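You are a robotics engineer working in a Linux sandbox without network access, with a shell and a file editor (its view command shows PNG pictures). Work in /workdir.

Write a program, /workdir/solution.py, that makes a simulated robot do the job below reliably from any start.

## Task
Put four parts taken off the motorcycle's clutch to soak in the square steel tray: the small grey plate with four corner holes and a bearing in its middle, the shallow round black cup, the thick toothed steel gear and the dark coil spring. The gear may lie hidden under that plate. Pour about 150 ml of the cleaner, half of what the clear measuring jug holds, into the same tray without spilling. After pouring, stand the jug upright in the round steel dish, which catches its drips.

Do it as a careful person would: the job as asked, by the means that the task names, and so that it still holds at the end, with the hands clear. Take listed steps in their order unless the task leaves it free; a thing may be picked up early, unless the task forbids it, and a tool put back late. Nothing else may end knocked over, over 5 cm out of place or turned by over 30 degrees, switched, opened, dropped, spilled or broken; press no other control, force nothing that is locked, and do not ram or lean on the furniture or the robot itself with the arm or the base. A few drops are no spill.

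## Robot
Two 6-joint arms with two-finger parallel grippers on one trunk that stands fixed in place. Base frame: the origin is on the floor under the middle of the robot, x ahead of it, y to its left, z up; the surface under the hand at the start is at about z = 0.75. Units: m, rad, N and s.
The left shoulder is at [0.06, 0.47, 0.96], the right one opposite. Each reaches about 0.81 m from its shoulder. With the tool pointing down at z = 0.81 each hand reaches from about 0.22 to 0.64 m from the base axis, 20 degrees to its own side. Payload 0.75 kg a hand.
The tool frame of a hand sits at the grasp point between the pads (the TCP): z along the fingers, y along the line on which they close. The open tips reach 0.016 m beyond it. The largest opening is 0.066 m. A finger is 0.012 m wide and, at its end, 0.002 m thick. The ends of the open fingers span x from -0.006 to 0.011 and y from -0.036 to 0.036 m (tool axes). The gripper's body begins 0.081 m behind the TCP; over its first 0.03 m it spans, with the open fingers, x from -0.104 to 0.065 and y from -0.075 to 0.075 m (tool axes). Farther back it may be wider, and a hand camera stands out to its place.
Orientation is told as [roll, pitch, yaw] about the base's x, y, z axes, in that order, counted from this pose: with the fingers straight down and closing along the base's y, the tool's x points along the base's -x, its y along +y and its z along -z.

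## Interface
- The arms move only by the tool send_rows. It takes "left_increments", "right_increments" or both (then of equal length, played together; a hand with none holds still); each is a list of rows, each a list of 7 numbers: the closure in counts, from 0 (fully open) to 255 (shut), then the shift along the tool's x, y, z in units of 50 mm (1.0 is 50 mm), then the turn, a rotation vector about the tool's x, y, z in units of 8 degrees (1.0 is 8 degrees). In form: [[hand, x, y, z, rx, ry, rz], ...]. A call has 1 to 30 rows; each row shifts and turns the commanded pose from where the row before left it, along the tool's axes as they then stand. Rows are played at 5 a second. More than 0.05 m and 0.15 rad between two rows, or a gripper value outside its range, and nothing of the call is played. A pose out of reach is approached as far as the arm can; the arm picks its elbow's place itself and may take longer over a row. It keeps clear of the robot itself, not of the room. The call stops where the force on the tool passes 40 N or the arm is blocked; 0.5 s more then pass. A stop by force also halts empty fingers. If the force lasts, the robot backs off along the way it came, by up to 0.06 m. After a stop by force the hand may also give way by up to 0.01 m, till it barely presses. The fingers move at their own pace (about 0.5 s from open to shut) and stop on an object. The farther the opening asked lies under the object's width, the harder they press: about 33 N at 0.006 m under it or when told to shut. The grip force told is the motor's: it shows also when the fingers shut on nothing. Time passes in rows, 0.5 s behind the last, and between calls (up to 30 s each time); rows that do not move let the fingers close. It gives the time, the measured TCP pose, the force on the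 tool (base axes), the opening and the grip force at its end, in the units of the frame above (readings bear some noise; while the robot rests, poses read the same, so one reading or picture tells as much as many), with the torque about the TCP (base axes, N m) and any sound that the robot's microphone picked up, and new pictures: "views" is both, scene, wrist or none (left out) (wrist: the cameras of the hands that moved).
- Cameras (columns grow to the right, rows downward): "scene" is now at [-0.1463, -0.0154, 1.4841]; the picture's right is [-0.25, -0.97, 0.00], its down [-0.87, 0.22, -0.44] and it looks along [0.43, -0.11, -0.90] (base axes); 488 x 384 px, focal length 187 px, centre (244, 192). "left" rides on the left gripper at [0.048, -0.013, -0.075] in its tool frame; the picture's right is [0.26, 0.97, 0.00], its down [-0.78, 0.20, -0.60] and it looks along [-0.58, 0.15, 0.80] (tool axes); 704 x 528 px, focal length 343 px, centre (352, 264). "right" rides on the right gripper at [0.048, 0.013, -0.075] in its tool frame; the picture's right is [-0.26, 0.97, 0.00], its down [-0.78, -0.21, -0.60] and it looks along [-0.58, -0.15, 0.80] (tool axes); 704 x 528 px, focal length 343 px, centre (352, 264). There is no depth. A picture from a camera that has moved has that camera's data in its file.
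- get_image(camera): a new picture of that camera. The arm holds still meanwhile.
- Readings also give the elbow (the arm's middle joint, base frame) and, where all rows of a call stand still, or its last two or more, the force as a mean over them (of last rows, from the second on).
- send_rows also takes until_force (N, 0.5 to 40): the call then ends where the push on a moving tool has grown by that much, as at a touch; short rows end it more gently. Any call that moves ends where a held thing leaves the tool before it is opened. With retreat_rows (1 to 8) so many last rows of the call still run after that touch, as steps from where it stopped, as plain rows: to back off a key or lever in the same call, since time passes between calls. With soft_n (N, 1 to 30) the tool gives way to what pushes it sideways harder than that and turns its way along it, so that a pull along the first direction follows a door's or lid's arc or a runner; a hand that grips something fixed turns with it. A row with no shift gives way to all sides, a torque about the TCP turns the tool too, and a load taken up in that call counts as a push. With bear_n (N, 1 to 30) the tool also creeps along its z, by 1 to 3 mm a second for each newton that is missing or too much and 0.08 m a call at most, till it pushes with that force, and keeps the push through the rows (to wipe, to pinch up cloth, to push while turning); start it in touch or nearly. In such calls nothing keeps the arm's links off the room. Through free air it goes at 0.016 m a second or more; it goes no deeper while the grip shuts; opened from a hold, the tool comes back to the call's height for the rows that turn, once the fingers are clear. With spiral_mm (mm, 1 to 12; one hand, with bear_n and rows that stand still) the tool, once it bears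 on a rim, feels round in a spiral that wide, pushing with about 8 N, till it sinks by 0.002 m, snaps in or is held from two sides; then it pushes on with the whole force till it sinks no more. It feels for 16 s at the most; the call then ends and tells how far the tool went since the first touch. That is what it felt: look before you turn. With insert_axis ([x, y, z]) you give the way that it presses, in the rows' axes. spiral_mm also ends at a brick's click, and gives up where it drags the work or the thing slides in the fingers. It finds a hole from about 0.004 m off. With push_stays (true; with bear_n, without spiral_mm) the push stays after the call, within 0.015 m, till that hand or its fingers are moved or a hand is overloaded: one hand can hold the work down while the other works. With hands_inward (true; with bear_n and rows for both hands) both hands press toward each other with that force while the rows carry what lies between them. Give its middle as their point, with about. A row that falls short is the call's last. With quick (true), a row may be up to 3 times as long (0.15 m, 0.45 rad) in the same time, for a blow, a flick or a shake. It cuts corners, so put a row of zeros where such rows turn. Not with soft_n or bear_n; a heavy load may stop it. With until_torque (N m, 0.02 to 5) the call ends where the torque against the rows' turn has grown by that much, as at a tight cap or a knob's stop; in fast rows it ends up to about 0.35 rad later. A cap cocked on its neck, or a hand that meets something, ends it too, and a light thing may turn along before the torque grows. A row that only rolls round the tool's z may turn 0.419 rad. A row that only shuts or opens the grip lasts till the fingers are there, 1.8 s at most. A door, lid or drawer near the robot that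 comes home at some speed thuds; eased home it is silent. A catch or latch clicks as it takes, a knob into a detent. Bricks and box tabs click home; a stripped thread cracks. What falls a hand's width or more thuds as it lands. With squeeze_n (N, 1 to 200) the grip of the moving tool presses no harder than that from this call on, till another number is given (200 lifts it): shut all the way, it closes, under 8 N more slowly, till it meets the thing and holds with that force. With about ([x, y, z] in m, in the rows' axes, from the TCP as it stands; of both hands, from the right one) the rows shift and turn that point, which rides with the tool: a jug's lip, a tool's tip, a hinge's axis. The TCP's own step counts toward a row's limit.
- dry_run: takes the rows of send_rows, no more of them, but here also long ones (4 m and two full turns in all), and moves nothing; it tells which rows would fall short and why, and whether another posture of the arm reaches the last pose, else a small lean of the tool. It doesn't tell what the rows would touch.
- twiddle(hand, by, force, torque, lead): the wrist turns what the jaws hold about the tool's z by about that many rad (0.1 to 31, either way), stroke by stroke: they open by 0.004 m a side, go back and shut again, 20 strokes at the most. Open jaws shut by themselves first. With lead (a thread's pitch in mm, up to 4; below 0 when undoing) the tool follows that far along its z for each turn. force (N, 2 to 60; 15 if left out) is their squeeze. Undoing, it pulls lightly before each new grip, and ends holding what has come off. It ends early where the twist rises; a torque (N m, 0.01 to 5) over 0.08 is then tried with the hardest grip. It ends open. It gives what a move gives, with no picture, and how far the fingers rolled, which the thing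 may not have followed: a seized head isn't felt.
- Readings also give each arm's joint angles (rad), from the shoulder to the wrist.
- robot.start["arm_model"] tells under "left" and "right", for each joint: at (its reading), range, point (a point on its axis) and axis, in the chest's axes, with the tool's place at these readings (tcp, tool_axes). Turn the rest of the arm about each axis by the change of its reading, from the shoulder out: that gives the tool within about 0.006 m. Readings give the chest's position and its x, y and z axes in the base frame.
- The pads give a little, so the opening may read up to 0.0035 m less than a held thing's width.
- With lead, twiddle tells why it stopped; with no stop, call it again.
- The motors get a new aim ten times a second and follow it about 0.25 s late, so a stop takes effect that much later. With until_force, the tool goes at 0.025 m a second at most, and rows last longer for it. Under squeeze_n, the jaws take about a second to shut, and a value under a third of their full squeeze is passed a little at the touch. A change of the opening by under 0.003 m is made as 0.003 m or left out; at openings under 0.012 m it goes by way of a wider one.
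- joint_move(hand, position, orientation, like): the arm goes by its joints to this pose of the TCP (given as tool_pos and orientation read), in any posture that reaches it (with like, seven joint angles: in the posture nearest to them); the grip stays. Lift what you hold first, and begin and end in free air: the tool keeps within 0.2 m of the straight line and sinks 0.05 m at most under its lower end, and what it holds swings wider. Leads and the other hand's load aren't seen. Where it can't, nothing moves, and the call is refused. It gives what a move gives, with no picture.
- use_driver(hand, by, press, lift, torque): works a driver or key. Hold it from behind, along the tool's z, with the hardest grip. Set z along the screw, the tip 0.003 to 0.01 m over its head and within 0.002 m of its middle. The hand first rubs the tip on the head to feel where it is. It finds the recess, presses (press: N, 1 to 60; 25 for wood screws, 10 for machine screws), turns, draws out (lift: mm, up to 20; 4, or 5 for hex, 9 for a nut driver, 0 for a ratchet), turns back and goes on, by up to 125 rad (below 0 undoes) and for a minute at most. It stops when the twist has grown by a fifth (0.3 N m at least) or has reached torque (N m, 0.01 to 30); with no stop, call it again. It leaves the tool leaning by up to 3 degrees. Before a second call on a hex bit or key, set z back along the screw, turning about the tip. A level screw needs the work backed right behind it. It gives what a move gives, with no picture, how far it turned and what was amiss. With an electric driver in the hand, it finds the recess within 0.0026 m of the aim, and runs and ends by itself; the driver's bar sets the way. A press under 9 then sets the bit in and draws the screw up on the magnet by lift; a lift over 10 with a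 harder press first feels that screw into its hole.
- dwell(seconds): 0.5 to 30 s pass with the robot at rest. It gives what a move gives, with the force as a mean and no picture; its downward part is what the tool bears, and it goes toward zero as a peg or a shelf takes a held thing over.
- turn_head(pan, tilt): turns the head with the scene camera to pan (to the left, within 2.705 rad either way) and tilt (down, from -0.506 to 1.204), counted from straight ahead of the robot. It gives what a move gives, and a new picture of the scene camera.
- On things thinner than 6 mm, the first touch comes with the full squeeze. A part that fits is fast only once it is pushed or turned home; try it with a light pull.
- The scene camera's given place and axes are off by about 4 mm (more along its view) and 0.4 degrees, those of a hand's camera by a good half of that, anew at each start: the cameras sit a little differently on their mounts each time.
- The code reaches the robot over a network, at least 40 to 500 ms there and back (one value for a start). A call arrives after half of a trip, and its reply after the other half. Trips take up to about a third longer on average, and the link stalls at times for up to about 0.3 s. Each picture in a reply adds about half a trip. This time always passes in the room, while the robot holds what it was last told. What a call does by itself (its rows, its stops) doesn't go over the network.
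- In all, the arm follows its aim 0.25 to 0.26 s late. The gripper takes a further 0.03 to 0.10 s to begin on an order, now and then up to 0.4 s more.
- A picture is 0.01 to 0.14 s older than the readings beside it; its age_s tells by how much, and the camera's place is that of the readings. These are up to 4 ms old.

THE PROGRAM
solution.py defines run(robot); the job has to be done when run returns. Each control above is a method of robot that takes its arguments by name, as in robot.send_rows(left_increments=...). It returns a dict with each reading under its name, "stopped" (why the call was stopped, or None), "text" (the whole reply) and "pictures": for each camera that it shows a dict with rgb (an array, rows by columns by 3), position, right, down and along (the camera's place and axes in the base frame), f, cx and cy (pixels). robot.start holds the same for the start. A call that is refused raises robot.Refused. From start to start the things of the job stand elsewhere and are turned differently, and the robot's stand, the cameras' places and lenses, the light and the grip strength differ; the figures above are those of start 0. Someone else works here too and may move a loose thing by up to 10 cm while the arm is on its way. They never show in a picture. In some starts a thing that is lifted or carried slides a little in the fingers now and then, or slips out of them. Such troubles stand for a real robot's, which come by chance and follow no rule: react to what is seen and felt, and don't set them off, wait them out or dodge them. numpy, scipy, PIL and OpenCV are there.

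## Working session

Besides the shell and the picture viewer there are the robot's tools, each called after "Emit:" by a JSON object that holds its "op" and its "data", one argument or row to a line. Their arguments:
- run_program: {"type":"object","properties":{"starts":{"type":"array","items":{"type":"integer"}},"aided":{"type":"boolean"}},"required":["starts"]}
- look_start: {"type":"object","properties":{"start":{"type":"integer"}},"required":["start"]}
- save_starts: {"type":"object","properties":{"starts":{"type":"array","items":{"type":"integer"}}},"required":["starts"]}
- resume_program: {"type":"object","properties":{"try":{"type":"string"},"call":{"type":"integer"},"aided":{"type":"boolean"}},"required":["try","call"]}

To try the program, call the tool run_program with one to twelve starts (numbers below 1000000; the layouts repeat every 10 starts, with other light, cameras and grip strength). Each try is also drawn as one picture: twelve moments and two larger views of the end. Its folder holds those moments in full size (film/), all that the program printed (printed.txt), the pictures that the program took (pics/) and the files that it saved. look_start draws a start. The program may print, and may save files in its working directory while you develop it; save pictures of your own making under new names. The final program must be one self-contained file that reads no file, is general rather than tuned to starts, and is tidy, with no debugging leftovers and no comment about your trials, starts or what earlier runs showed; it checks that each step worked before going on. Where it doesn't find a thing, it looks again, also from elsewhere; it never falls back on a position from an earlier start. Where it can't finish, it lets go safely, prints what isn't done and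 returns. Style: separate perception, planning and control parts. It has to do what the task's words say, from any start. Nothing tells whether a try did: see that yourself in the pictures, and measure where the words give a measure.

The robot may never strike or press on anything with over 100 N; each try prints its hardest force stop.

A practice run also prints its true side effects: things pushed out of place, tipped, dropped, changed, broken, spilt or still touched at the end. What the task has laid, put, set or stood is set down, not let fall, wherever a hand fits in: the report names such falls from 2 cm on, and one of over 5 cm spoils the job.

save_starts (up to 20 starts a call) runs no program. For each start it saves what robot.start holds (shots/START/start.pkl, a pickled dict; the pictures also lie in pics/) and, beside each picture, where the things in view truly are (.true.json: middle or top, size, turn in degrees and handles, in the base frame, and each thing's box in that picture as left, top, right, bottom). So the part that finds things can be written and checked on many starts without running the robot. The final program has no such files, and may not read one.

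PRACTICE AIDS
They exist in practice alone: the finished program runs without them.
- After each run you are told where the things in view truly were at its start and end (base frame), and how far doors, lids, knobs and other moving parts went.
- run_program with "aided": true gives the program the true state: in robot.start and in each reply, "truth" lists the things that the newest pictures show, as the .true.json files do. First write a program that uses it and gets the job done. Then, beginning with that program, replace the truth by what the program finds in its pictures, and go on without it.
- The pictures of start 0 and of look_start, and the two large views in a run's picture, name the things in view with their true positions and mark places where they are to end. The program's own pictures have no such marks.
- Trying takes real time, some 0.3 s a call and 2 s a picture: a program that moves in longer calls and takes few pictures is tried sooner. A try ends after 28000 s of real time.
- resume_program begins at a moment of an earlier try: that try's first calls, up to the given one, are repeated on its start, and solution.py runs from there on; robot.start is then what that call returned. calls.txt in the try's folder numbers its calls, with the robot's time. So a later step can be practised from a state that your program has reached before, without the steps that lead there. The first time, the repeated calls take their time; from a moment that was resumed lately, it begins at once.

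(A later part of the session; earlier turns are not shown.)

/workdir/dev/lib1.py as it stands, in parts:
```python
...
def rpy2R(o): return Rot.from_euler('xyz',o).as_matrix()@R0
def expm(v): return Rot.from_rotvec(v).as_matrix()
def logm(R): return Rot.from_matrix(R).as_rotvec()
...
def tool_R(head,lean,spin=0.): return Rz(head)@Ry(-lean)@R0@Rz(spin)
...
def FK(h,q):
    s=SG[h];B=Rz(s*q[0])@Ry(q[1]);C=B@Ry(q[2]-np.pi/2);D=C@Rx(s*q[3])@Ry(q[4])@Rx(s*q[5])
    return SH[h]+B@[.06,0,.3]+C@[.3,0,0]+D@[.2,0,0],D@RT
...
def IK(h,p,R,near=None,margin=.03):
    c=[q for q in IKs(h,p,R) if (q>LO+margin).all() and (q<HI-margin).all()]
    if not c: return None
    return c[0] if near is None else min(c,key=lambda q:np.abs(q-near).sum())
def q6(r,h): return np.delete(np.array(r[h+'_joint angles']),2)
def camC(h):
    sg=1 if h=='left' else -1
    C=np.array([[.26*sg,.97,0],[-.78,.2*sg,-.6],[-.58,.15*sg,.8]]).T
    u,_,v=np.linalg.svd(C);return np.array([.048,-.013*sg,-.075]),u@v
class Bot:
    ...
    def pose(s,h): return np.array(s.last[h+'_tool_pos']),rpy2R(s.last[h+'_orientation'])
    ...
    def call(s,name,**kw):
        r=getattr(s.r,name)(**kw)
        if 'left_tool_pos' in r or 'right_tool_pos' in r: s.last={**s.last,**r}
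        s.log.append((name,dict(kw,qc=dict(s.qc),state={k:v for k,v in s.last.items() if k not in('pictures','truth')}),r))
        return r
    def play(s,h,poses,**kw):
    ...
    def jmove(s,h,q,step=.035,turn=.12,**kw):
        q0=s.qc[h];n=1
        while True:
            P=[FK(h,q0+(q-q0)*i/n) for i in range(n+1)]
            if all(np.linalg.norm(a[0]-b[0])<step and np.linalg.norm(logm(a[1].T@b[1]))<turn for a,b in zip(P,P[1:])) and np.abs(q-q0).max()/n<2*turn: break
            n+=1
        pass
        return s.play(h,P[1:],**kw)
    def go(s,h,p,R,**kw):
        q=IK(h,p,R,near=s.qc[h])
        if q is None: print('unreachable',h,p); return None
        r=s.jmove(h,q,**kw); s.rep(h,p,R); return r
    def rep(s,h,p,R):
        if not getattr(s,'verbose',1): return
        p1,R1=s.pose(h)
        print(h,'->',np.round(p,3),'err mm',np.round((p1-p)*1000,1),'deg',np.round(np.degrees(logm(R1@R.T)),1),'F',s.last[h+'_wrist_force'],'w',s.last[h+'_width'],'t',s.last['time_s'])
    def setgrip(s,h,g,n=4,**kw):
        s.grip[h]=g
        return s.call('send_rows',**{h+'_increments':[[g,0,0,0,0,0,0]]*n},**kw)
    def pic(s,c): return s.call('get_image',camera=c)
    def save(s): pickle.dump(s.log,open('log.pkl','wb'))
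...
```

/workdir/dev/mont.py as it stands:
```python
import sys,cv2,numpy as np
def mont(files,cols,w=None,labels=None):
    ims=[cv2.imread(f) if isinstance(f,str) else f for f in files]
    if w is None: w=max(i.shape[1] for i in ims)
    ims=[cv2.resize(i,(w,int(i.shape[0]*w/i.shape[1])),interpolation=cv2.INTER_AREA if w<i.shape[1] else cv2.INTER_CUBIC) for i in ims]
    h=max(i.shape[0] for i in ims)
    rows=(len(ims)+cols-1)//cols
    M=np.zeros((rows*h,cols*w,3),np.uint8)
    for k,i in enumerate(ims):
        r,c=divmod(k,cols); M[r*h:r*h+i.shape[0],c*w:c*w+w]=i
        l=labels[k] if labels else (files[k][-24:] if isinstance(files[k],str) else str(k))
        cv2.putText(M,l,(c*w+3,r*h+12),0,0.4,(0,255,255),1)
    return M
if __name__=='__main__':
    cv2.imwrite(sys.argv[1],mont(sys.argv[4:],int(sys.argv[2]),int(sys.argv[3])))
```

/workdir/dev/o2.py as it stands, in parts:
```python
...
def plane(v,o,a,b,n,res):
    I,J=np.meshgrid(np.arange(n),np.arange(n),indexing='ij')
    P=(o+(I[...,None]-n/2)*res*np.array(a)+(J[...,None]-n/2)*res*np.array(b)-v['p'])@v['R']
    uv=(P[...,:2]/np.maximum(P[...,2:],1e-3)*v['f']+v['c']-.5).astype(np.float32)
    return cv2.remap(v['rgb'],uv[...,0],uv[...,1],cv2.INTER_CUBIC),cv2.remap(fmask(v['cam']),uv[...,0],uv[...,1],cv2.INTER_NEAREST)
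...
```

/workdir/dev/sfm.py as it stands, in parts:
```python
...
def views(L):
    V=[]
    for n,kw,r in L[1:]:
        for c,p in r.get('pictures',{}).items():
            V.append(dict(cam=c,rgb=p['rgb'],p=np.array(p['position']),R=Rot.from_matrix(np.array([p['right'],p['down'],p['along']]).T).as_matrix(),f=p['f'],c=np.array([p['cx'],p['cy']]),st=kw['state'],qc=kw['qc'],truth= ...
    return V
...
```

View /workdir/out/m.png

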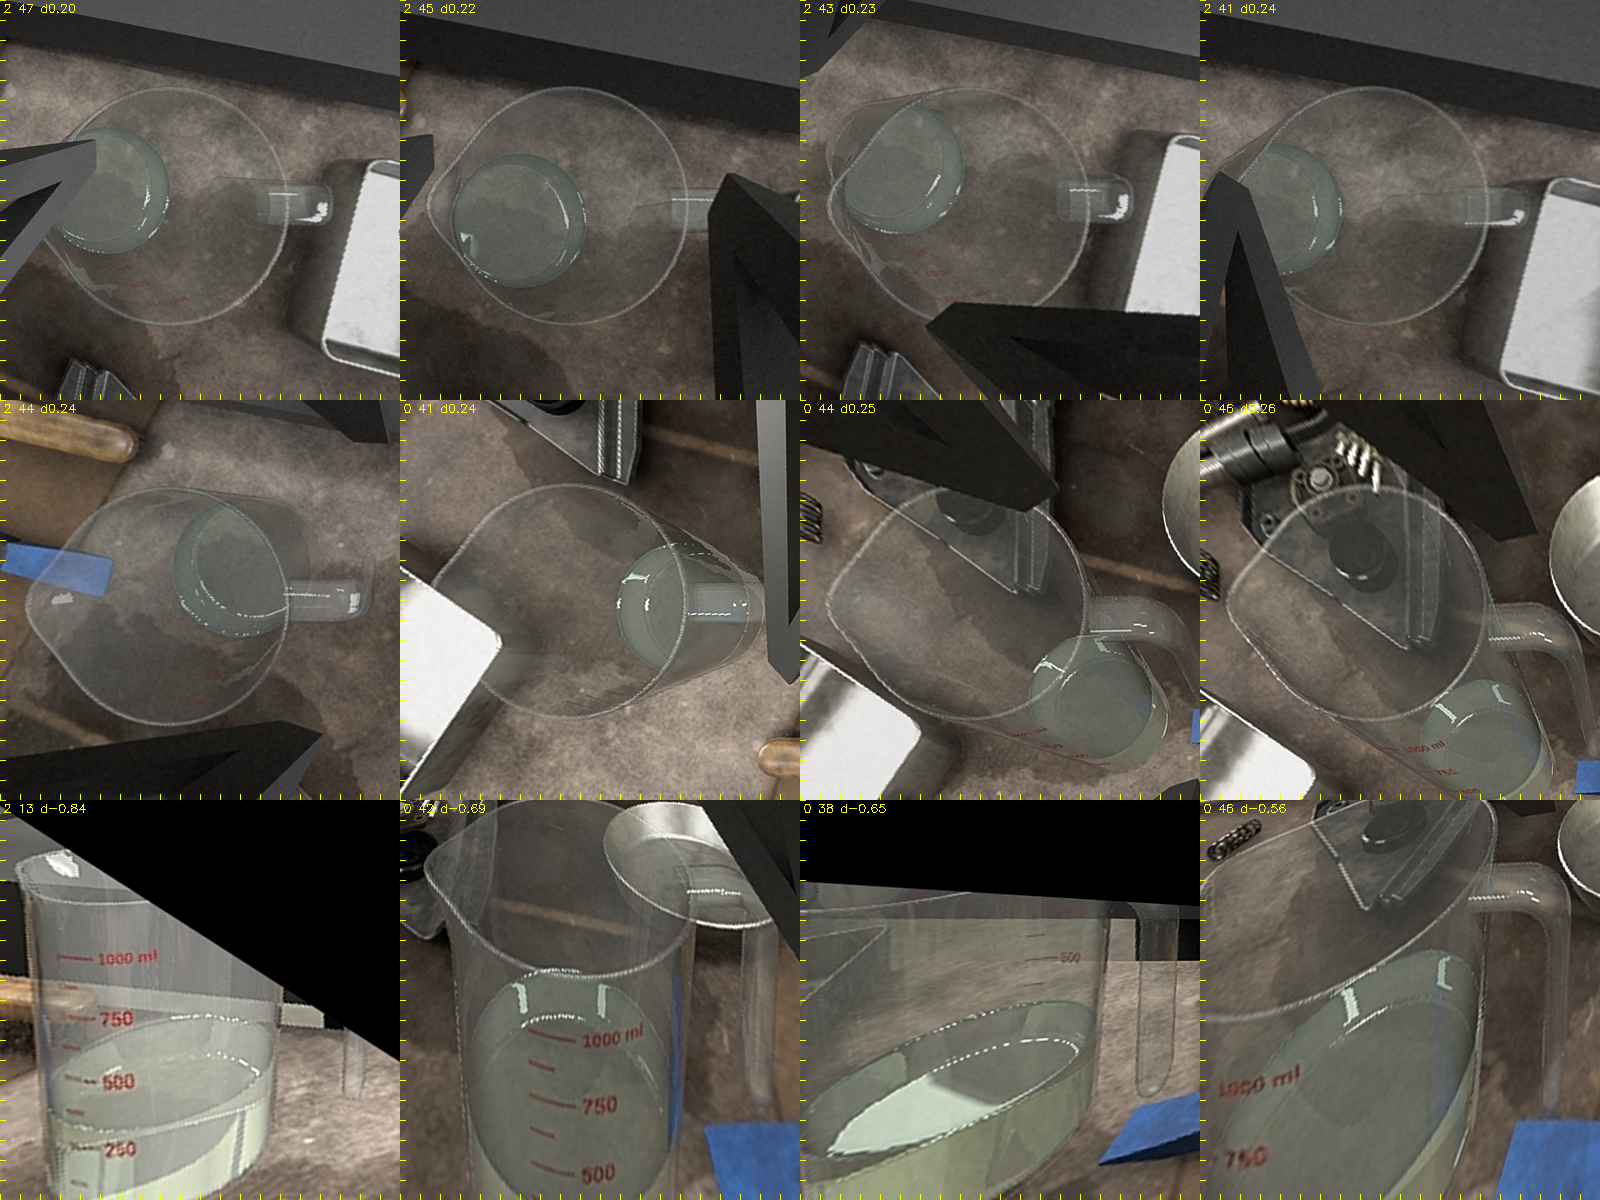

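```bash
cd /workdir; cat >> dev/lib1.py <<'E'
def cam_pose(h,eye,target,down=(0,0,1)):
    eye=np.array(eye,float);a=np.array(target)-eye;a/=np.linalg.norm(a)
    d=np.array(down,float);d=d-a*(d@a);d/=np.linalg.norm(d)
    t,C=camC(h);R=np.array([np.cross(d,a),d,a]).T@C.T
    return eye-R@t,R
def line(b,h,p,R,step=.02,turn=.08,**kw):
    p0,R0_=b.cmd[h];w=logm(R0_.T@R);p=np.array(p,float)
    n=int(max(1,np.ceil(np.linalg.norm(p-p0)/step),np.ceil(np.linalg.norm(w)/turn)))
    r=b.play(h,[(p0+(p-p0)*i/n,R0_@expm(w*i/n)) for i in range(1,n+1)],**kw);b.rep(h,p,R);return r
def exact(b,h,p,R,n=2):
    for i in range(n):
        pm,Rm=b.pose(h);pc,Rc=b.cmd[h]
        b.play(h,[(pc+p-pm,R@Rm.T@Rc)])
    b.rep(h,p,R)
E
cat > dev/e4.py <<'E'
def run(robot):
    b=Bot(robot)
    try:
        b.call('turn_head',pan=0.,tilt=.9)
        b.jmove('right',np.array([.3,-.4,1.9,0,1.5,0]))
        # side views of the jug by the left hand
        ax=np.array([.389,-.0845,.82])
        b.go('left',[.35,.2,1.0],tool_R(-1.0,.3))
        for eye in [(.40,.15,.88),(.53,.11,.86),(.59,.04,.86)]:
            p,R=cam_pose('left',eye,ax); b.go('left',p,R); b.pic('left')
        b.go('left',[.45,.2,1.0],tool_R(-.8,.3))
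        # side views by the right hand
        b.go('right',[.40,-.3,.95],tool_R(1.4,.5))
        for eye in [(.40,-.30,.86),(.52,-.26,.87),(.57,-.18,.88)]:
            p,R=cam_pose('right',eye,ax); b.go('right',p,R); b.pic('right')
        b.go('right',[.45,-.3,1.0],tool_R(1.2,.5))
        # the left gripper seen by the right camera
        p,R=cam_pose('right',(.42,-.14,1.02),(.42,.1,1.02));b.go('right',p,R)
        for sp in (0,1.57,-1.57):
            b.go('left',[.42,.1,.96],tool_R(0,0,sp));b.pic('right')
        b.go('left',[.42,.1,.96],tool_R(0,0,0));b.setgrip('left',255);b.pic('right');b.pic('left');b.setgrip('left',0)
        p,R=cam_pose('left',(.58,.2,.90),(.36,.05,.84));b.go('left',p,R);b.pic('left')
    finally:
        b.save()
E
cat dev/lib1.py dev/e4.py > solution.py
```

```text
(no output)
```

Emit:
{"op": "run_program", "data": {
  "starts": [0],
  "aided": true
}}

```text
start 0: the program ran to its end; ended at 52 s after 29 calls; force stops 0; side effects: none; picture: runs/006_start0/film.png
truly, at the start (base frame, m): clutch lifter plate middle [0.632, 0.066, 0.774], turned -112.0 degrees; steel soaking tray middle [0.343, 0.172, 0.77], turned -124.0 degrees; oil spinner cup middle [0.585, 0.044, 0.76], turned -90.0 degrees; primary drive gear middle [0.639, 0.079, 0.76], turned -90.0 degrees; used clutch spring middle [0.572, 0.2, 0.759], turned -90.0 degrees; measuring jug middle [0.389, -0.1, 0.822], turned -90.0 degrees; steel bolt dish middle [0.562, -0.216, 0.766], turned -173.0 degrees; wire brush middle [0.265, -0.27, 0.77], turned 88.0 degrees; blue plastic scraper middle [0.374, -0.244, 0.761], turned 85.0 degrees; black side panel middle [0.653, 0.051, 0.762], turned -90.0 degrees; clutch flange bolt middle [0.667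, 0.034, 0.757], turned 75.0 degrees; socket extension bar middle [0.644, 0.252, 0.763], turned -90.0 degrees; small washer middle [0.683, -0.225, 0.751], turned -90.0 degrees; clutch flange bolt middle [0.683, 0.045, 0.757], turned 64.0 degrees
truly, at the end (base frame, m): clutch lifter plate middle [0.632, 0.066, 0.774], turned -112.0 degrees; steel soaking tray middle [0.343, 0.172, 0.77], turned -124.0 degrees; oil spinner cup middle [0.585, 0.044, 0.76], turned -90.0 degrees; primary drive gear middle [0.639, 0.079, 0.76], turned -90.0 degrees; used clutch spring middle [0.572, 0.2, 0.759], turned -90.0 degrees; measuring jug middle [0.389, -0.1, 0.822], turned -90.0 degrees; steel bolt dish middle [0.562, -0.216, 0.766], turned -173.0 degrees; black side panel middle [0.653, 0.051, 0.762], turned -90.0 degrees; steel socket middle [0.681, 0.122, 0.764], turned -163.0 degrees; clutch flange bolt middle [0.667, 0.034, 0.757], turned 75.0 degrees; socket extension bar middle [0.644, 0.252, 0.763], turned -90.0 degrees; blue plastic scraper middle [0.374, -0.244, 0.761], turned 85.0 degrees; clutch flange bolt middle [0.686, 0.071, 0.758], turned 56.0 degrees; clutch flange bolt middle [0.683, 0.045, 0.757], turned 64.0 degrees; clutch flange bolt middle [0.686, 0.057, 0.757], turned 61.0 degrees; wire brush middle [0.265, -0.27, 0.77], turned 88.0 degrees
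left -> [0.35 0.2  1.  ] err mm [-0.1 -1.6 -6. ] deg [ 0.7  0.7 -0. ] F [11.5, -11.4, 2.6] w 0.066 t 7.0
left -> [0.396 0.064 0.853] err mm [-4.1  0.1  4.4] deg [ 0.2  0.3 -0.4] F [-11.1, 9.0, 3.7] w 0.066 t 9.9
left -> [0.479 0.039 0.84 ] err mm [-0.2 -2.2  2.3] deg [-0.1  0.3  0.5] F [-24.5, 15.2, 2.9] w 0.066 t 12.1
unreachable left [ 0.5156 -0.0065  0.84  ]
left -> [0.45 0.2  1.  ] err mm [  1.4  -1.8 -11. ] deg [ 0.3  1.3 -0.3] F [15.4, -9.1, 2.5] w 0.066 t 16.6
right -> [ 0.4  -0.3   0.95] err mm [0.1 0.8 6.5] deg [ 0.8 -0.6  0.3] F [1.4, 1.2, 5.8] w 0.066 t 19.9
right -> [ 0.396 -0.213  0.839] err mm [2.4 1.6 7.7] deg [ 0.8 -0.5 -0.1] F [3.9, 0.0, 5.7] w 0.066 t 21.8
right -> [ 0.469 -0.191  0.845] err mm [-1.5 -0.1  3.2] deg [ 0.5 -0.  -0.3] F [-16.4, -6.5, 2.0] w 0.066 t 24.1
unreachable right [ 0.4952 -0.1401  0.8499]
right -> [ 0.45 -0.3   1.  ] err mm [ 0.3  1.5 -6.1] deg [0.8 1.  0.5] F [14.2, 3.2, 1.2] w 0.066 t 27.8
right -> [ 0.42  -0.05   1.015] err mm [-3.3 -3.3  2.6] deg [-0.1  0.3 -0.3] F [-12.0, -10.3, -1.5] w 0.066 t 30.1
left -> [0.42 0.1  0.96] err mm [-0.3  1.2  3.6] deg [-0.5 -0.1 -0.4] F [-15.2, 17.0, -5.2] w 0.066 t 32.5
left -> [0.42 0.1  0.96] err mm [-0.4  0.5  2.7] deg [-0.1 -0.   0.3] F [1.9, -2.0, 3.0] w 0.066 t 36.4
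left -> [0.42 0.1  0.96] err mm [-0.6 -0.2  2.3] deg [-0.2  0.1 -0.5] F [-6.3, 7.3, -2.3] w 0.066 t 43.0
left -> [0.42 0.1  0.96] err mm [ 0.2 -0.1  1.8] deg [-0.2 -0.1  0.2] F [4.8, -4.3, 4.0] w 0.066 t 46.8
unreachable left [0.5087 0.151  0.8753]
```

```bash
cd /workdir; cat > dev/o3.py <<'E'
import sys,pickle;sys.path.insert(0,'dev')
from o2 import *
CAL={'left':(np.radians([-.1,-.1,.1,.5,-.1,-.7]),np.array([-1.8,1.4,3.2])*1e-3,np.radians([0,-.2,0.1])),'right':(np.radians([.1,-.1,.1,-.3,.8,-.4]),np.array([3.8,-.2,-2.])*1e-3,np.radians([.2,-.2,0]))}
def true_tool(st,h):
    q=q6(st,h);p0,R0_=FK(h,q);p1,R1=FK(h,q+CAL[h][0]);p=np.array(st[h+'_tool_pos']);R=rpy2R(st[h+'_orientation'])
    return p+p1-p0,R1@R0_.T@R
def cal(v):
    h=v['cam'];p=np.array(v['st'][h+'_tool_pos']);R=rpy2R(v['st'][h+'_orientation']);p1,R1=true_tool(v['st'],h)
    v['p']=p1+R1@(R.T@(v['p']-p)+CAL[h][1]);v['R']=R1@expm(CAL[h][2])@R.T@v['R'];return v
def grid(im,res,n,lab=None):
    im=np.ascontiguousarray((255*(im[...,::-1]/255.)**.7).astype(np.uint8));s=int(round(.01/res))
    for k in range(n//2%s,n,s):
        c=(0,0,255) if k==n//2 else (0,255,255)
        im[k,::s//2 if k==n//2 else s]=c;im[k,:6]=im[-6:,k]=c
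    return im
if __name__=='__main__':
    V=[cal(v) for v in views(pickle.load(open('runs/006_start0/log.pkl','rb'))) if v['cam']!='scene']
    print(len(V));ims=[]
    for v in V[:6]:
        o=np.array([.389,-.0845,.825]);d=v['p']-o;d[2]=0;d/=np.linalg.norm(d)
        ims.append(grid(plane(v,o,[0,0,-1],np.cross([0,0,1],d),500,.0004)[0],.0004,500))
    for v in V[6:9]:
        p,R=true_tool(v['st'],'left');a=R[:,0] if abs(R[0,0])>.7 else R[:,1]
        ims.append(grid(plane(v,p-R[:,2]*.06+(R[:,1]*np.sign(R[:,1]@(v['p']-p))*.04 if abs(R[0,0])>.7 else 0),R[:,2],a,500,.0005)[0],.0005,500))
    cv2.imwrite('out/m.png',mont(ims,3,500))
E
python3 dev/o3.py
```

```text
12
```

View /workdir/out/m.png

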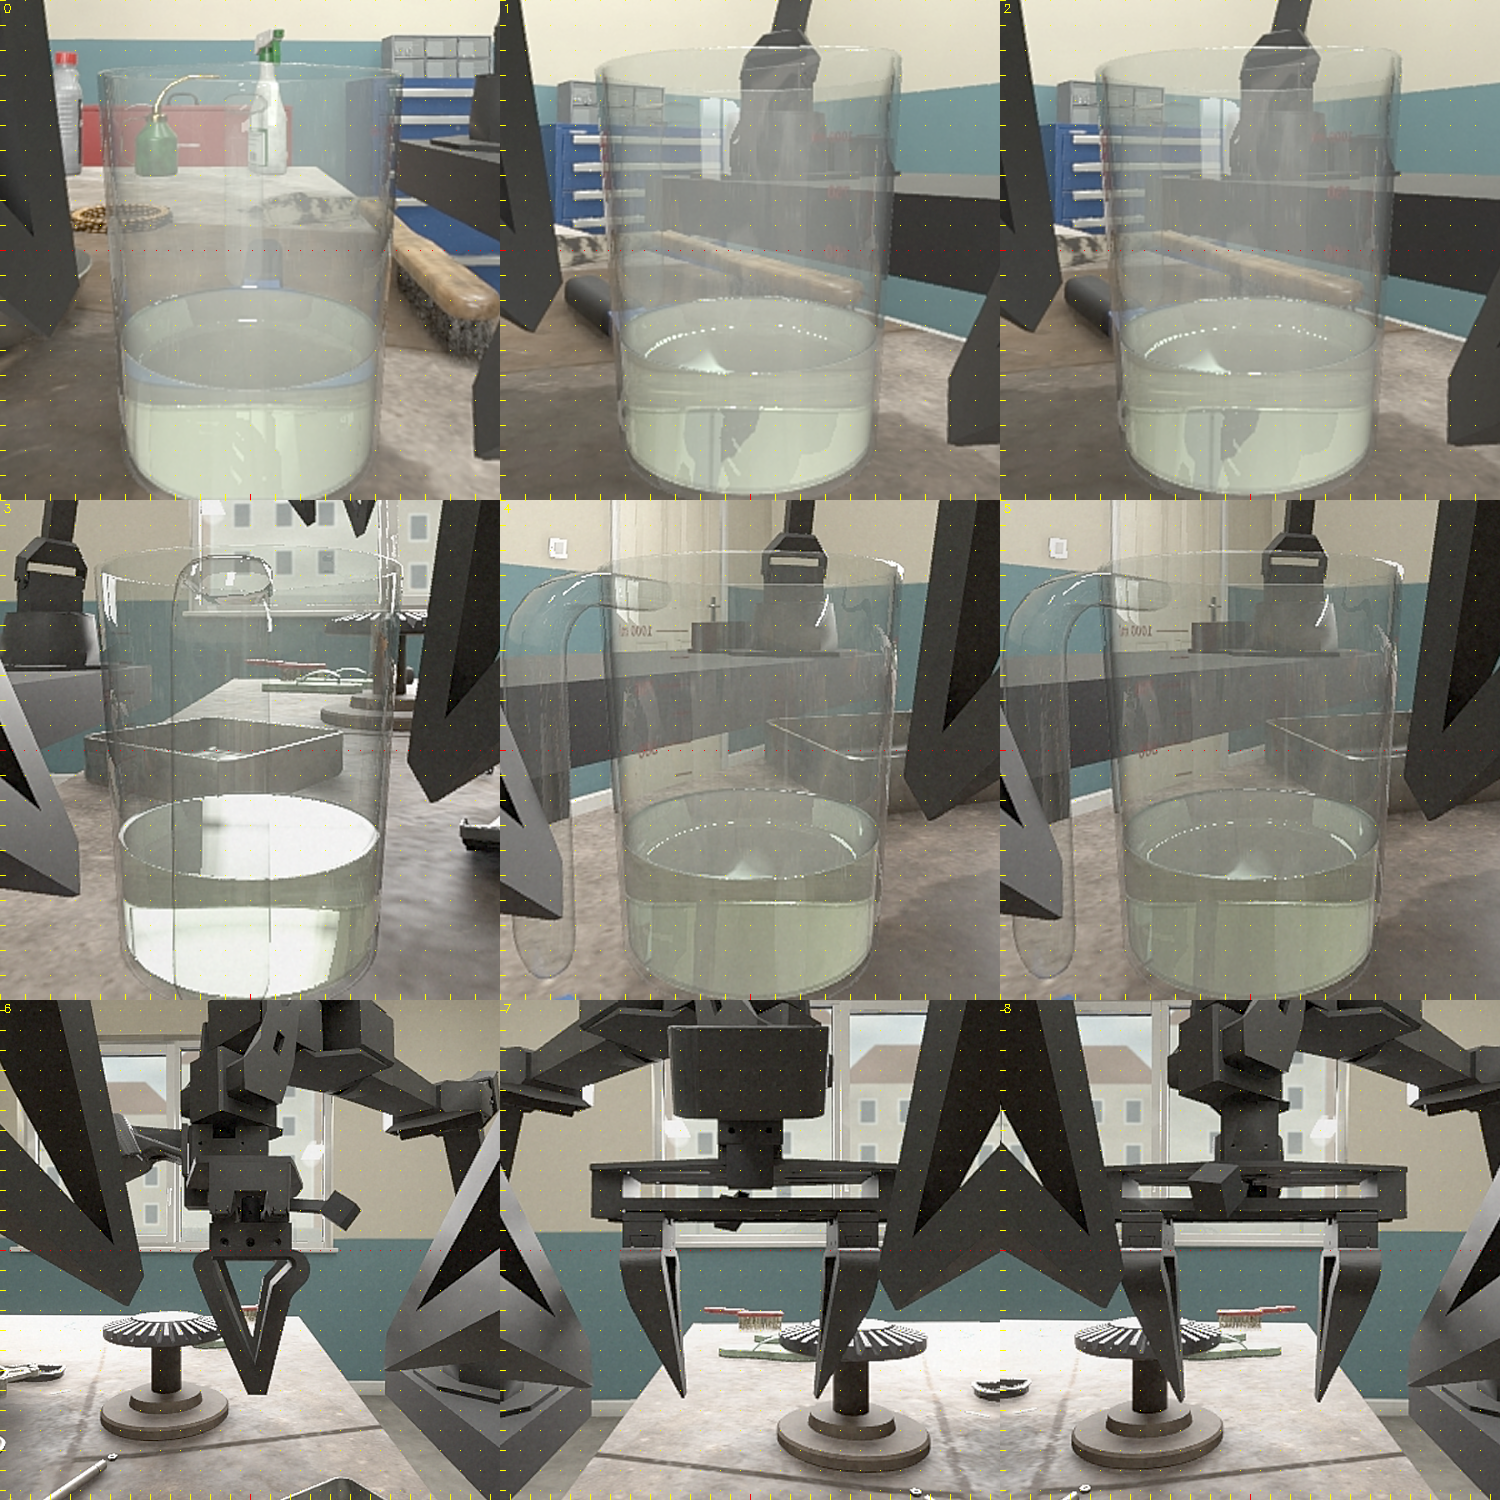

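```bash
cd /workdir; cat >> dev/lib1.py <<'E'
DQ={'left':np.radians([-.1,-.1,.1,.5,-.1,-.7]),'right':np.radians([.1,-.1,.1,-.3,.8,-.4])}
def toread(b,h,p,R):
    q=IK(h,p,R,near=b.qc[h]);return FK(h,q-DQ[h])
def thing(r,name):
    return [t for t in r['truth'] if t['name']==name][0]
E
cat > dev/e5.py <<'E'
def run(robot):
    b=Bot(robot);b.verbose=0
    try:
        b.call('turn_head',pan=0.,tilt=.9)
        b.go('left',[.35,.2,1.0],tool_R(-1.0,.3))
        p,R=cam_pose('left',(.53,.11,.88),(.389,-.12,.85)); b.go('left',p,R)
        b.go('right',[.39,-.27,.98],tool_R(1.4,.6))
        for name,lean,rad,z in [('bar',1.57,.0955,.85),('bardeep',1.57,.078,.85),('pitched',1.15,.082,.835),('toparm',1.57,.08,.878),('corner45',.8,.085,.862),('above-bar',0.0,.0955,.84),('above-arm',0.,.08,.868)]:
            J=thing(b.pic('scene'),'measuring jug');a=np.radians(J['yaw']);u=np.array([np.cos(a),np.sin(a),0])
            ax=np.array(J['centre'])-.0155*u;ax[2]=z
            R=tool_R(a+np.pi,lean);g=ax+u*rad
            pre=g-R[:,2]*.06
            b.go('right',*toread(b,'right',pre+[0,0,.04],R));line(b,'right',*toread(b,'right',pre,R))
            line(b,'right',*toread(b,'right',g,R),step=.01);exact(b,'right',*toread(b,'right',g,R),3)
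            r=b.setgrip('right',255);w0=r['right_width'];F0=r['right_wrist_force']
            p0,R0_=b.cmd['right'];line(b,'right',p0+[0,0,.06],R0_,step=.006)
            r=b.pic('left');J1=thing(r,'measuring jug');b.call('dwell',seconds=5);J2=thing(b.pic('scene'),'measuring jug')
            print(name,'w',w0,b.last['right_width'],b.last['right_grasp_force'],'tool z',b.last['right_tool_pos'][2],b.last['right_orientation'],'|',J1['centre'],J1['tilt'],J1['yaw'],'|',J2['centre'],J2['tilt'],F0,b.last['right_wrist_force'],b.last['right_moment'])
            line(b,'right',p0,R0_,step=.004);b.setgrip('right',0)
            line(b,'right',*toread(b,'right',pre,R));line(b,'right',*toread(b,'right',pre+[0,0,.06],R))
        print(thing(b.pic('scene'),'measuring jug'))
    finally:
        b.save()
E
cat dev/lib1.py dev/e5.py > solution.py
```

```text
(no output)
```

Emit:
{"op": "run_program", "data": {
  "starts": [0],
  "aided": true
}}

```text
start 0: the program ran to its end; ended at 216 s after 117 calls; force stops 0; side effects: none; picture: runs/007_start0/film.png
truly, at the start (base frame, m): clutch lifter plate middle [0.632, 0.066, 0.774], turned -112.0 degrees; steel soaking tray middle [0.343, 0.172, 0.77], turned -124.0 degrees; oil spinner cup middle [0.585, 0.044, 0.76], turned -90.0 degrees; primary drive gear middle [0.639, 0.079, 0.76], turned -90.0 degrees; used clutch spring middle [0.572, 0.2, 0.759], turned -90.0 degrees; measuring jug middle [0.389, -0.1, 0.822], turned -90.0 degrees; steel bolt dish middle [0.562, -0.216, 0.766], turned -173.0 degrees; wire brush middle [0.265, -0.27, 0.77], turned 88.0 degrees; blue plastic scraper middle [0.374, -0.244, 0.761], turned 85.0 degrees; black side panel middle [0.653, 0.051, 0.762], turned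 -90.0 degrees; clutch flange bolt middle [0.667, 0.034, 0.757], turned 75.0 degrees; socket extension bar middle [0.644, 0.252, 0.763], turned -90.0 degrees; small washer middle [0.683, -0.225, 0.751], turned -90.0 degrees; clutch flange bolt middle [0.683, 0.045, 0.757], turned 64.0 degrees
truly, at the end (base frame, m): clutch lifter plate middle [0.632, 0.066, 0.774], turned -112.0 degrees; steel soaking tray middle [0.343, 0.172, 0.77], turned -124.0 degrees; oil spinner cup middle [0.585, 0.044, 0.76], turned -90.0 degrees; used clutch spring middle [0.572, 0.2, 0.759], turned -90.0 degrees; measuring jug middle [0.396, -0.132, 0.825], turned -73.0 degrees; steel bolt dish middle [0.562, -0.216, 0.766], turned -173.0 degrees; black side panel middle [0.653, 0.051, 0.762], turned -90.0 degrees; blue plastic scraper middle [0.374, -0.246, 0.761], turned 87.0 degrees; steel socket middle [0.681, 0.122, 0.764], turned -163.0 degrees; wire brush middle [0.265, -0.27, 0.77], turned 88.0 degrees; socket extension bar middle [0.644, 0.252, 0.763], turned -90.0 degrees; short steel bar middle [0.706, 0.206, 0.755], turned -90.0 degrees; worn friction plate middle [0.789, 0.109, 0.757], turned -56.0 degrees; steel clutch plate middle [0.801, 0.11, 0.76], turned -39.0 degrees; worn friction plate middle [0.805, 0.109, 0.764], turned -5.0 degrees; steel clutch plate middle [0.806, 0.114, 0.771], turned 46.0 degrees
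bar w 0.0186 0.0184 32.3 tool z 0.8926 [0.84, -1.522, 0.737] | [0.386, -0.117, 0.841] 23 -86.0 | [0.385, -0.118, 0.841] 23 [-8.1, -3.5, 5.8] [7.0, 1.9, -14.4] [0.18, -0.04, 0.02]
bardeep w 0.0156 0.0152 33.0 tool z 0.8914 [0.906, -1.527, 0.723] | [0.385, -0.109, 0.86] 4 -83.0 | [0.384, -0.127, 0.841] 22 [-1.9, 2.0, 4.3] [7.1, 2.3, -12.6] [0.03, -0.01, 0.01]
pitched w 0.0166 0.0168 33.2 tool z 0.8743 [0.057, -1.127, 1.662] | [0.383, -0.121, 0.838] 19 -77.0 | [0.382, -0.122, 0.839] 19 [1.4, -0.2, 3.3] [6.4, 3.3, -12.0] [-0.28, -0.14, -0.27]
toparm w 0.0182 0.0177 33.0 tool z 0.9146 [1.213, -1.513, 0.574] | [0.381, -0.136, 0.851] 15 -76.0 | [0.381, -0.136, 0.851] 15 [-1.5, -0.3, 4.0] [8.8, 2.3, -14.7] [0.02, -0.11, -0.02]
corner45 w 0.0182 0.0179 33.7 tool z 0.9015 [0.056, -0.78, 1.763] | [0.378, -0.139, 0.839] 20 -75.0 | [0.38, -0.139, 0.84] 21 [-4.6, -2.1, 2.8] [3.0, 2.7, -11.9] [-0.02, -0.16, -0.24]
above-bar w 0.0216 0.0216 32.9 tool z 0.884 [0.021, 0.009, 1.82] | [0.383, -0.132, 0.841] 22 -75.0 | [0.384, -0.132, 0.841] 23 [4.2, 3.8, -0.7] [3.0, 2.8, -10.4] [-0.01, -0.22, -0.04]
above-arm w 0.0168 0.0168 33.1 tool z 0.905 [0.032, 0.01, 1.82] | [0.395, -0.148, 0.839] 20 -74.0 | [0.397, -0.15, 0.84] 22 [-4.8, -3.7, 2.2] [4.4, 3.9, -10.0] [0.1, -0.2, -0.04]
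{'name': 'measuring jug', 'centre': [0.396, -0.132, 0.825], 'size': [0.173, 0.12, 0.145], 'yaw': -73.0, 'tilt': 2, 'foot_top_z': [0.748, 0.901], 'handles': [[0.42, -0.208, 0.835]]}
```

```bash
cd /workdir; python3 - <<'E'
import sys,glob;sys.path.insert(0,'dev')
from mont import *
F=sorted(glob.glob('runs/007_start0/pics/*_left.png'))[1:]
ims=[cv2.imread(f)[110:470,210:530][::-1,::-1] for f in F]
cv2.imwrite('out/m.png',mont([(255*(i/255.)**.7).astype(np.uint8) for i in ims],4,400))
E
```

```text
(no output)
```

View /workdir/out/m.png

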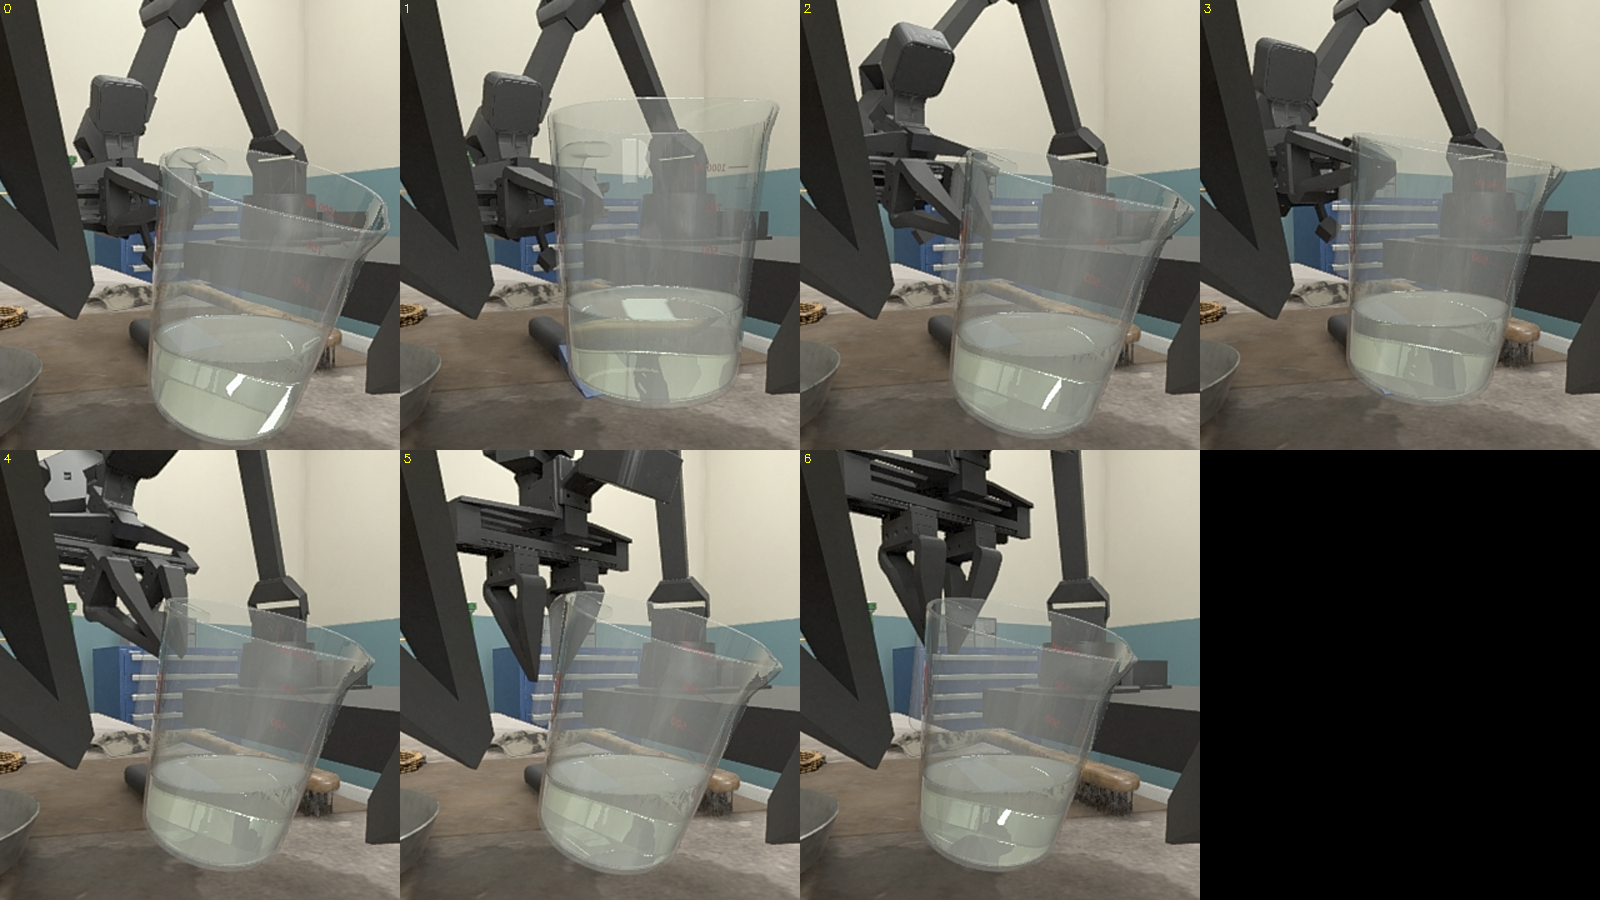

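```bash
cd /workdir; cat > dev/e5.py <<'E'
def run(robot):
    b=Bot(robot);b.verbose=0
    try:
        b.call('turn_head',pan=0.,tilt=.9)
        b.go('left',[.35,.2,1.0],tool_R(-1.0,.3))
        p,R=cam_pose('left',(.53,.11,.88),(.389,-.12,.85)); b.go('left',p,R)
        b.go('right',[.32,-.19,.98],tool_R(0,.8))
        for name,pitch,deep,z in [('p20 d15',20,.015,.85),('p20 d0',20,0,.85),('p35 d15',35,.015,.845),('p35 d25',35,.025,.845),('p50 d15',50,.015,.84),('p35 d0',35,0,.845)]:
            J=thing(b.pic('scene'),'measuring jug');a=np.radians(J['yaw']);u=np.array([np.cos(a),np.sin(a),0])
            ax=np.array(J['centre'])-.0155*u;ax[2]=z
            R=tool_R(a+np.pi/2,np.radians(90-pitch));g=ax+u*.0955+R[:,2]*deep
            pre=g-R[:,2]*.065
            b.setgrip('right',100)
            b.go('right',*toread(b,'right',pre+[0,0,.03],R));line(b,'right',*toread(b,'right',pre,R));exact(b,'right',*toread(b,'right',pre,R),2)
            b.pic('right')
            line(b,'right',*toread(b,'right',g,R),step=.01);exact(b,'right',*toread(b,'right',g,R),3)
            r=b.setgrip('right',255);w0=r['right_width'];F0=r['right_wrist_force']
            p0,R0_=b.cmd['right'];line(b,'right',p0+[0,0,.07],R0_,step=.006)
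            r=b.pic('left');J1=thing(r,'measuring jug');b.call('dwell',seconds=20);J2=thing(b.pic('right'),'measuring jug')
            print(name,'w',w0,b.last['right_width'],b.last['right_grasp_force'],'tool z',b.last['right_tool_pos'][2],np.degrees(logm(R.T@b.pose('right')[1])).round(1),'|',J1['centre'],J1['tilt'],J1['yaw'],'|',J2['centre'],J2['tilt'],F0,b.last['right_wrist_force'],b.last['right_moment'])
            line(b,'right',p0,R0_,step=.004);b.setgrip('right',100)
            line(b,'right',*toread(b,'right',pre,R));line(b,'right',*toread(b,'right',pre+[0,0,.03],R))
        print(thing(b.pic('scene'),'measuring jug'))
    finally:
        b.save()
E
cat dev/lib1.py dev/e5.py > solution.py
```

```text
(no output)
```

Emit:
{"op": "run_program", "data": {
  "starts": [0],
  "aided": true
}}

```text
start 0: the program crashed; ended at 254 s after 113 calls; force stops 0; side effects: none; picture: runs/008_start0/film.png
truly, at the start (base frame, m): clutch lifter plate middle [0.632, 0.066, 0.774], turned -112.0 degrees; steel soaking tray middle [0.343, 0.172, 0.77], turned -124.0 degrees; oil spinner cup middle [0.585, 0.044, 0.76], turned -90.0 degrees; primary drive gear middle [0.639, 0.079, 0.76], turned -90.0 degrees; used clutch spring middle [0.572, 0.2, 0.759], turned -90.0 degrees; measuring jug middle [0.389, -0.1, 0.822], turned -90.0 degrees; steel bolt dish middle [0.562, -0.216, 0.766], turned -173.0 degrees; wire brush middle [0.265, -0.27, 0.77], turned 88.0 degrees; blue plastic scraper middle [0.374, -0.244, 0.761], turned 85.0 degrees; black side panel middle [0.653, 0.051, 0.762], turned -90.0 degrees; clutch flange bolt middle [0.667, 0.034, 0.757], turned 75.0 degrees; socket extension bar middle [0.644, 0.252, 0.763], turned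 -90.0 degrees; small washer middle [0.683, -0.225, 0.751], turned -90.0 degrees; clutch flange bolt middle [0.683, 0.045, 0.757], turned 64.0 degrees
truly, at the end (base frame, m): clutch lifter plate middle [0.637, 0.08, 0.774], turned -118.0 degrees; steel soaking tray middle [0.343, 0.172, 0.77], turned -124.0 degrees; oil spinner cup middle [0.588, 0.063, 0.76], turned -96.0 degrees; primary drive gear middle [0.646, 0.093, 0.76], turned -97.0 degrees; used clutch spring middle [0.572, 0.2, 0.759], turned -90.0 degrees; measuring jug middle [0.491, -0.068, 0.822], turned -53.0 degrees; steel bolt dish middle [0.572, -0.223, 0.766], turned -177.0 degrees; black side panel middle [0.656, 0.063, 0.762], turned -97.0 degrees; blue plastic scraper middle [0.374, -0.244, 0.761], turned 85.0 degrees; clutch flange bolt middle [0.667, 0.044, 0.758], turned 68.0 degrees; clutch flange bolt middle [0.685, 0.053, 0.757], turned 57.0 degrees; clutch flange bolt middle [0.69, 0.065, 0.757], turned 54.0 degrees; clutch flange bolt middle [0.691, 0.079, 0.757], turned 51.0 degrees; steel socket middle [0.693, 0.13, 0.764], turned -168.0 degrees; wire brush middle [0.265, -0.27, 0.77], turned 88.0 degrees; socket extension bar middle [0.653, 0.258, 0.763], turned -85.0 degrees
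 -0.108, 0.839] 12 [-7.4, -4.6, 15.7] [3.5, 3.6, -10.8] [-0.41, -0.02, -0.03]
p35 d25 w 0.0092 0.008 32.6 tool z 0.8626 [ 1.   4.4 -5.1] | [0.477, -0.102, 0.829] 7 -79.0 | [0.476, -0.102, 0.83] 7 [-3.7, -4.8, 13.1] [3.6, 4.0, -7.7] [-0.12, -0.11, -0.09]
NOTE stopped in row 18 (right hand): the held thing left the tool; the commanded pose is now the measured one {'stopped in row 18 (right hand)': 'the held thing left the tool; the commanded pose is now the measured one'}
p50 d15 w 0.0097 0.0097 33.3 tool z 0.862 [ 0.   3.4 -1.7] | [0.484, -0.073, 0.83] 8 -56.0 | [0.484, -0.073, 0.836] 9 [-8.9, -9.0, 13.7] [4.4, 4.3, -9.2] [-0.24, -0.3, -0.05]
NOTE None {'right hand out of reach, approached as far as the arm can': "row 2 (row 2: the arm can't take that pose from this posture; short by 0.002 m and 0.07 rad)"}
NOTE None {'right hand out of reach, approached as far as the arm can': "row 1 (row 1: the arm can't take that pose from this posture; short by 0.005 m and 0.052 rad)"}
NOTE None {'right hand out of reach, approached as far as the arm can': "row 1 (row 1: the arm can't take that pose from this posture; short by 0.015 m and 0.14 rad)"}
NOTE None {'right hand out of reach, approached as far as the arm can': "row 1 (row 1: the arm can't take that pose from this posture; short by 0.015 m and 0.14 rad)"}
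NOTE None {'right hand out of reach, approached as far as the arm can': "row 1 (row 1: the arm can't take that pose from this posture; short by 0.009 m and 0.017 rad)"}
Traceback (most recent call last):
  File "solution.py", line 126, in run
    line(b,'right',*toread(b,'right',g,R),step=.01);exact(b,'right',*toread(b,'right',g,R),3)
                                                    ~~~~~^^^^^^^^^^^^^^^^^^^^^^^^^^^^^^^^^^^^
  File "solution.py", line 104, in exact
    b.play(h,[(pc+p-pm,R@Rm.T@Rc)])
    ~~~~~~^^^^^^^^^^^^^^^^^^^^^^^^^
  File "solution.py", line 59, in play
    r=s.call('send_rows',**{h+'_increments':rows},**kw)
  File "solution.py", line 47, in call
    r=getattr(s.r,name)(**kw)
Refused: row 1 steps farther than a row can; nothing moved
```

```bash
cd /workdir; head -8 runs/008_start0/printed.txt | cut -c1-260; python3 - <<'E'
import sys,glob;sys.path.insert(0,'dev')
from mont import *
F=sorted(glob.glob('runs/008_start0/pics/*_left.png'))[1:4]
G=sorted(glob.glob('runs/008_start0/pics/*_right.png'))[1:7]
ims=[cv2.imread(f)[140:470,130:570][::-1,::-1] for f in F]+[cv2.imread(f)[::-1,::-1] for f in G[::2]+G[1::2]]
cv2.imwrite('out/m.png',mont([(255*(i/255.)**.7).astype(np.uint8) for i in ims],3,500))
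E
```

```text
p20 d15 w 0.0101 0.0097 32.7 tool z 0.894 [ 0.3  2.  -2.1] | [0.404, -0.102, 0.863] 6 -85.0 | [0.405, -0.103, 0.866] 6 [-2.7, -3.8, 4.7] [2.4, 4.7, -10.8] [-0.4, -0.08, 0.03]
p20 d0 w 0.0097 0.0097 33.5 tool z 0.8996 [ 0.6  2.1 -2.7] | [0.409, -0.104, 0.862] 7 -83.0 | [0.408, -0.104, 0.865] 7 [-3.9, -6.6, 6.9] [2.0, 5.1, -11.0] [-0.39, -0.04, -0.09]
p35 d15 w 0.0101 0.0097 32.9 tool z 0.8733 [ 1.1  4.1 -4.3] | [0.432, -0.109, 0.834] 12 -81.0 | [0.434, -0.108, 0.839] 12 [-7.4, -4.6, 15.7] [3.5, 3.6, -10.8] [-0.41, -0.02, -0.03]
p35 d25 w 0.0092 0.008 32.6 tool z 0.8626 [ 1.   4.4 -5.1] | [0.477, -0.102, 0.829] 7 -79.0 | [0.476, -0.102, 0.83] 7 [-3.7, -4.8, 13.1] [3.6, 4.0, -7.7] [-0.12, -0.11, -0.09]
NOTE stopped in row 18 (right hand): the held thing left the tool; the commanded pose is now the measured one {'stopped in row 18 (right hand)': 'the held thing left the tool; the commanded pose is now the measured one'}
p50 d15 w 0.0097 0.0097 33.3 tool z 0.862 [ 0.   3.4 -1.7] | [0.484, -0.073, 0.83] 8 -56.0 | [0.484, -0.073, 0.836] 9 [-8.9, -9.0, 13.7] [4.4, 4.3, -9.2] [-0.24, -0.3, -0.05]
NOTE None {'right hand out of reach, approached as far as the arm can': "row 2 (row 2: the arm can't take that pose from this posture; short by 0.002 m and 0.07 rad)"}
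NOTE None {'right hand out of reach, approached as far as the arm can': "row 1 (row 1: the arm can't take that pose from this posture; short by 0.005 m and 0.052 rad)"}
```

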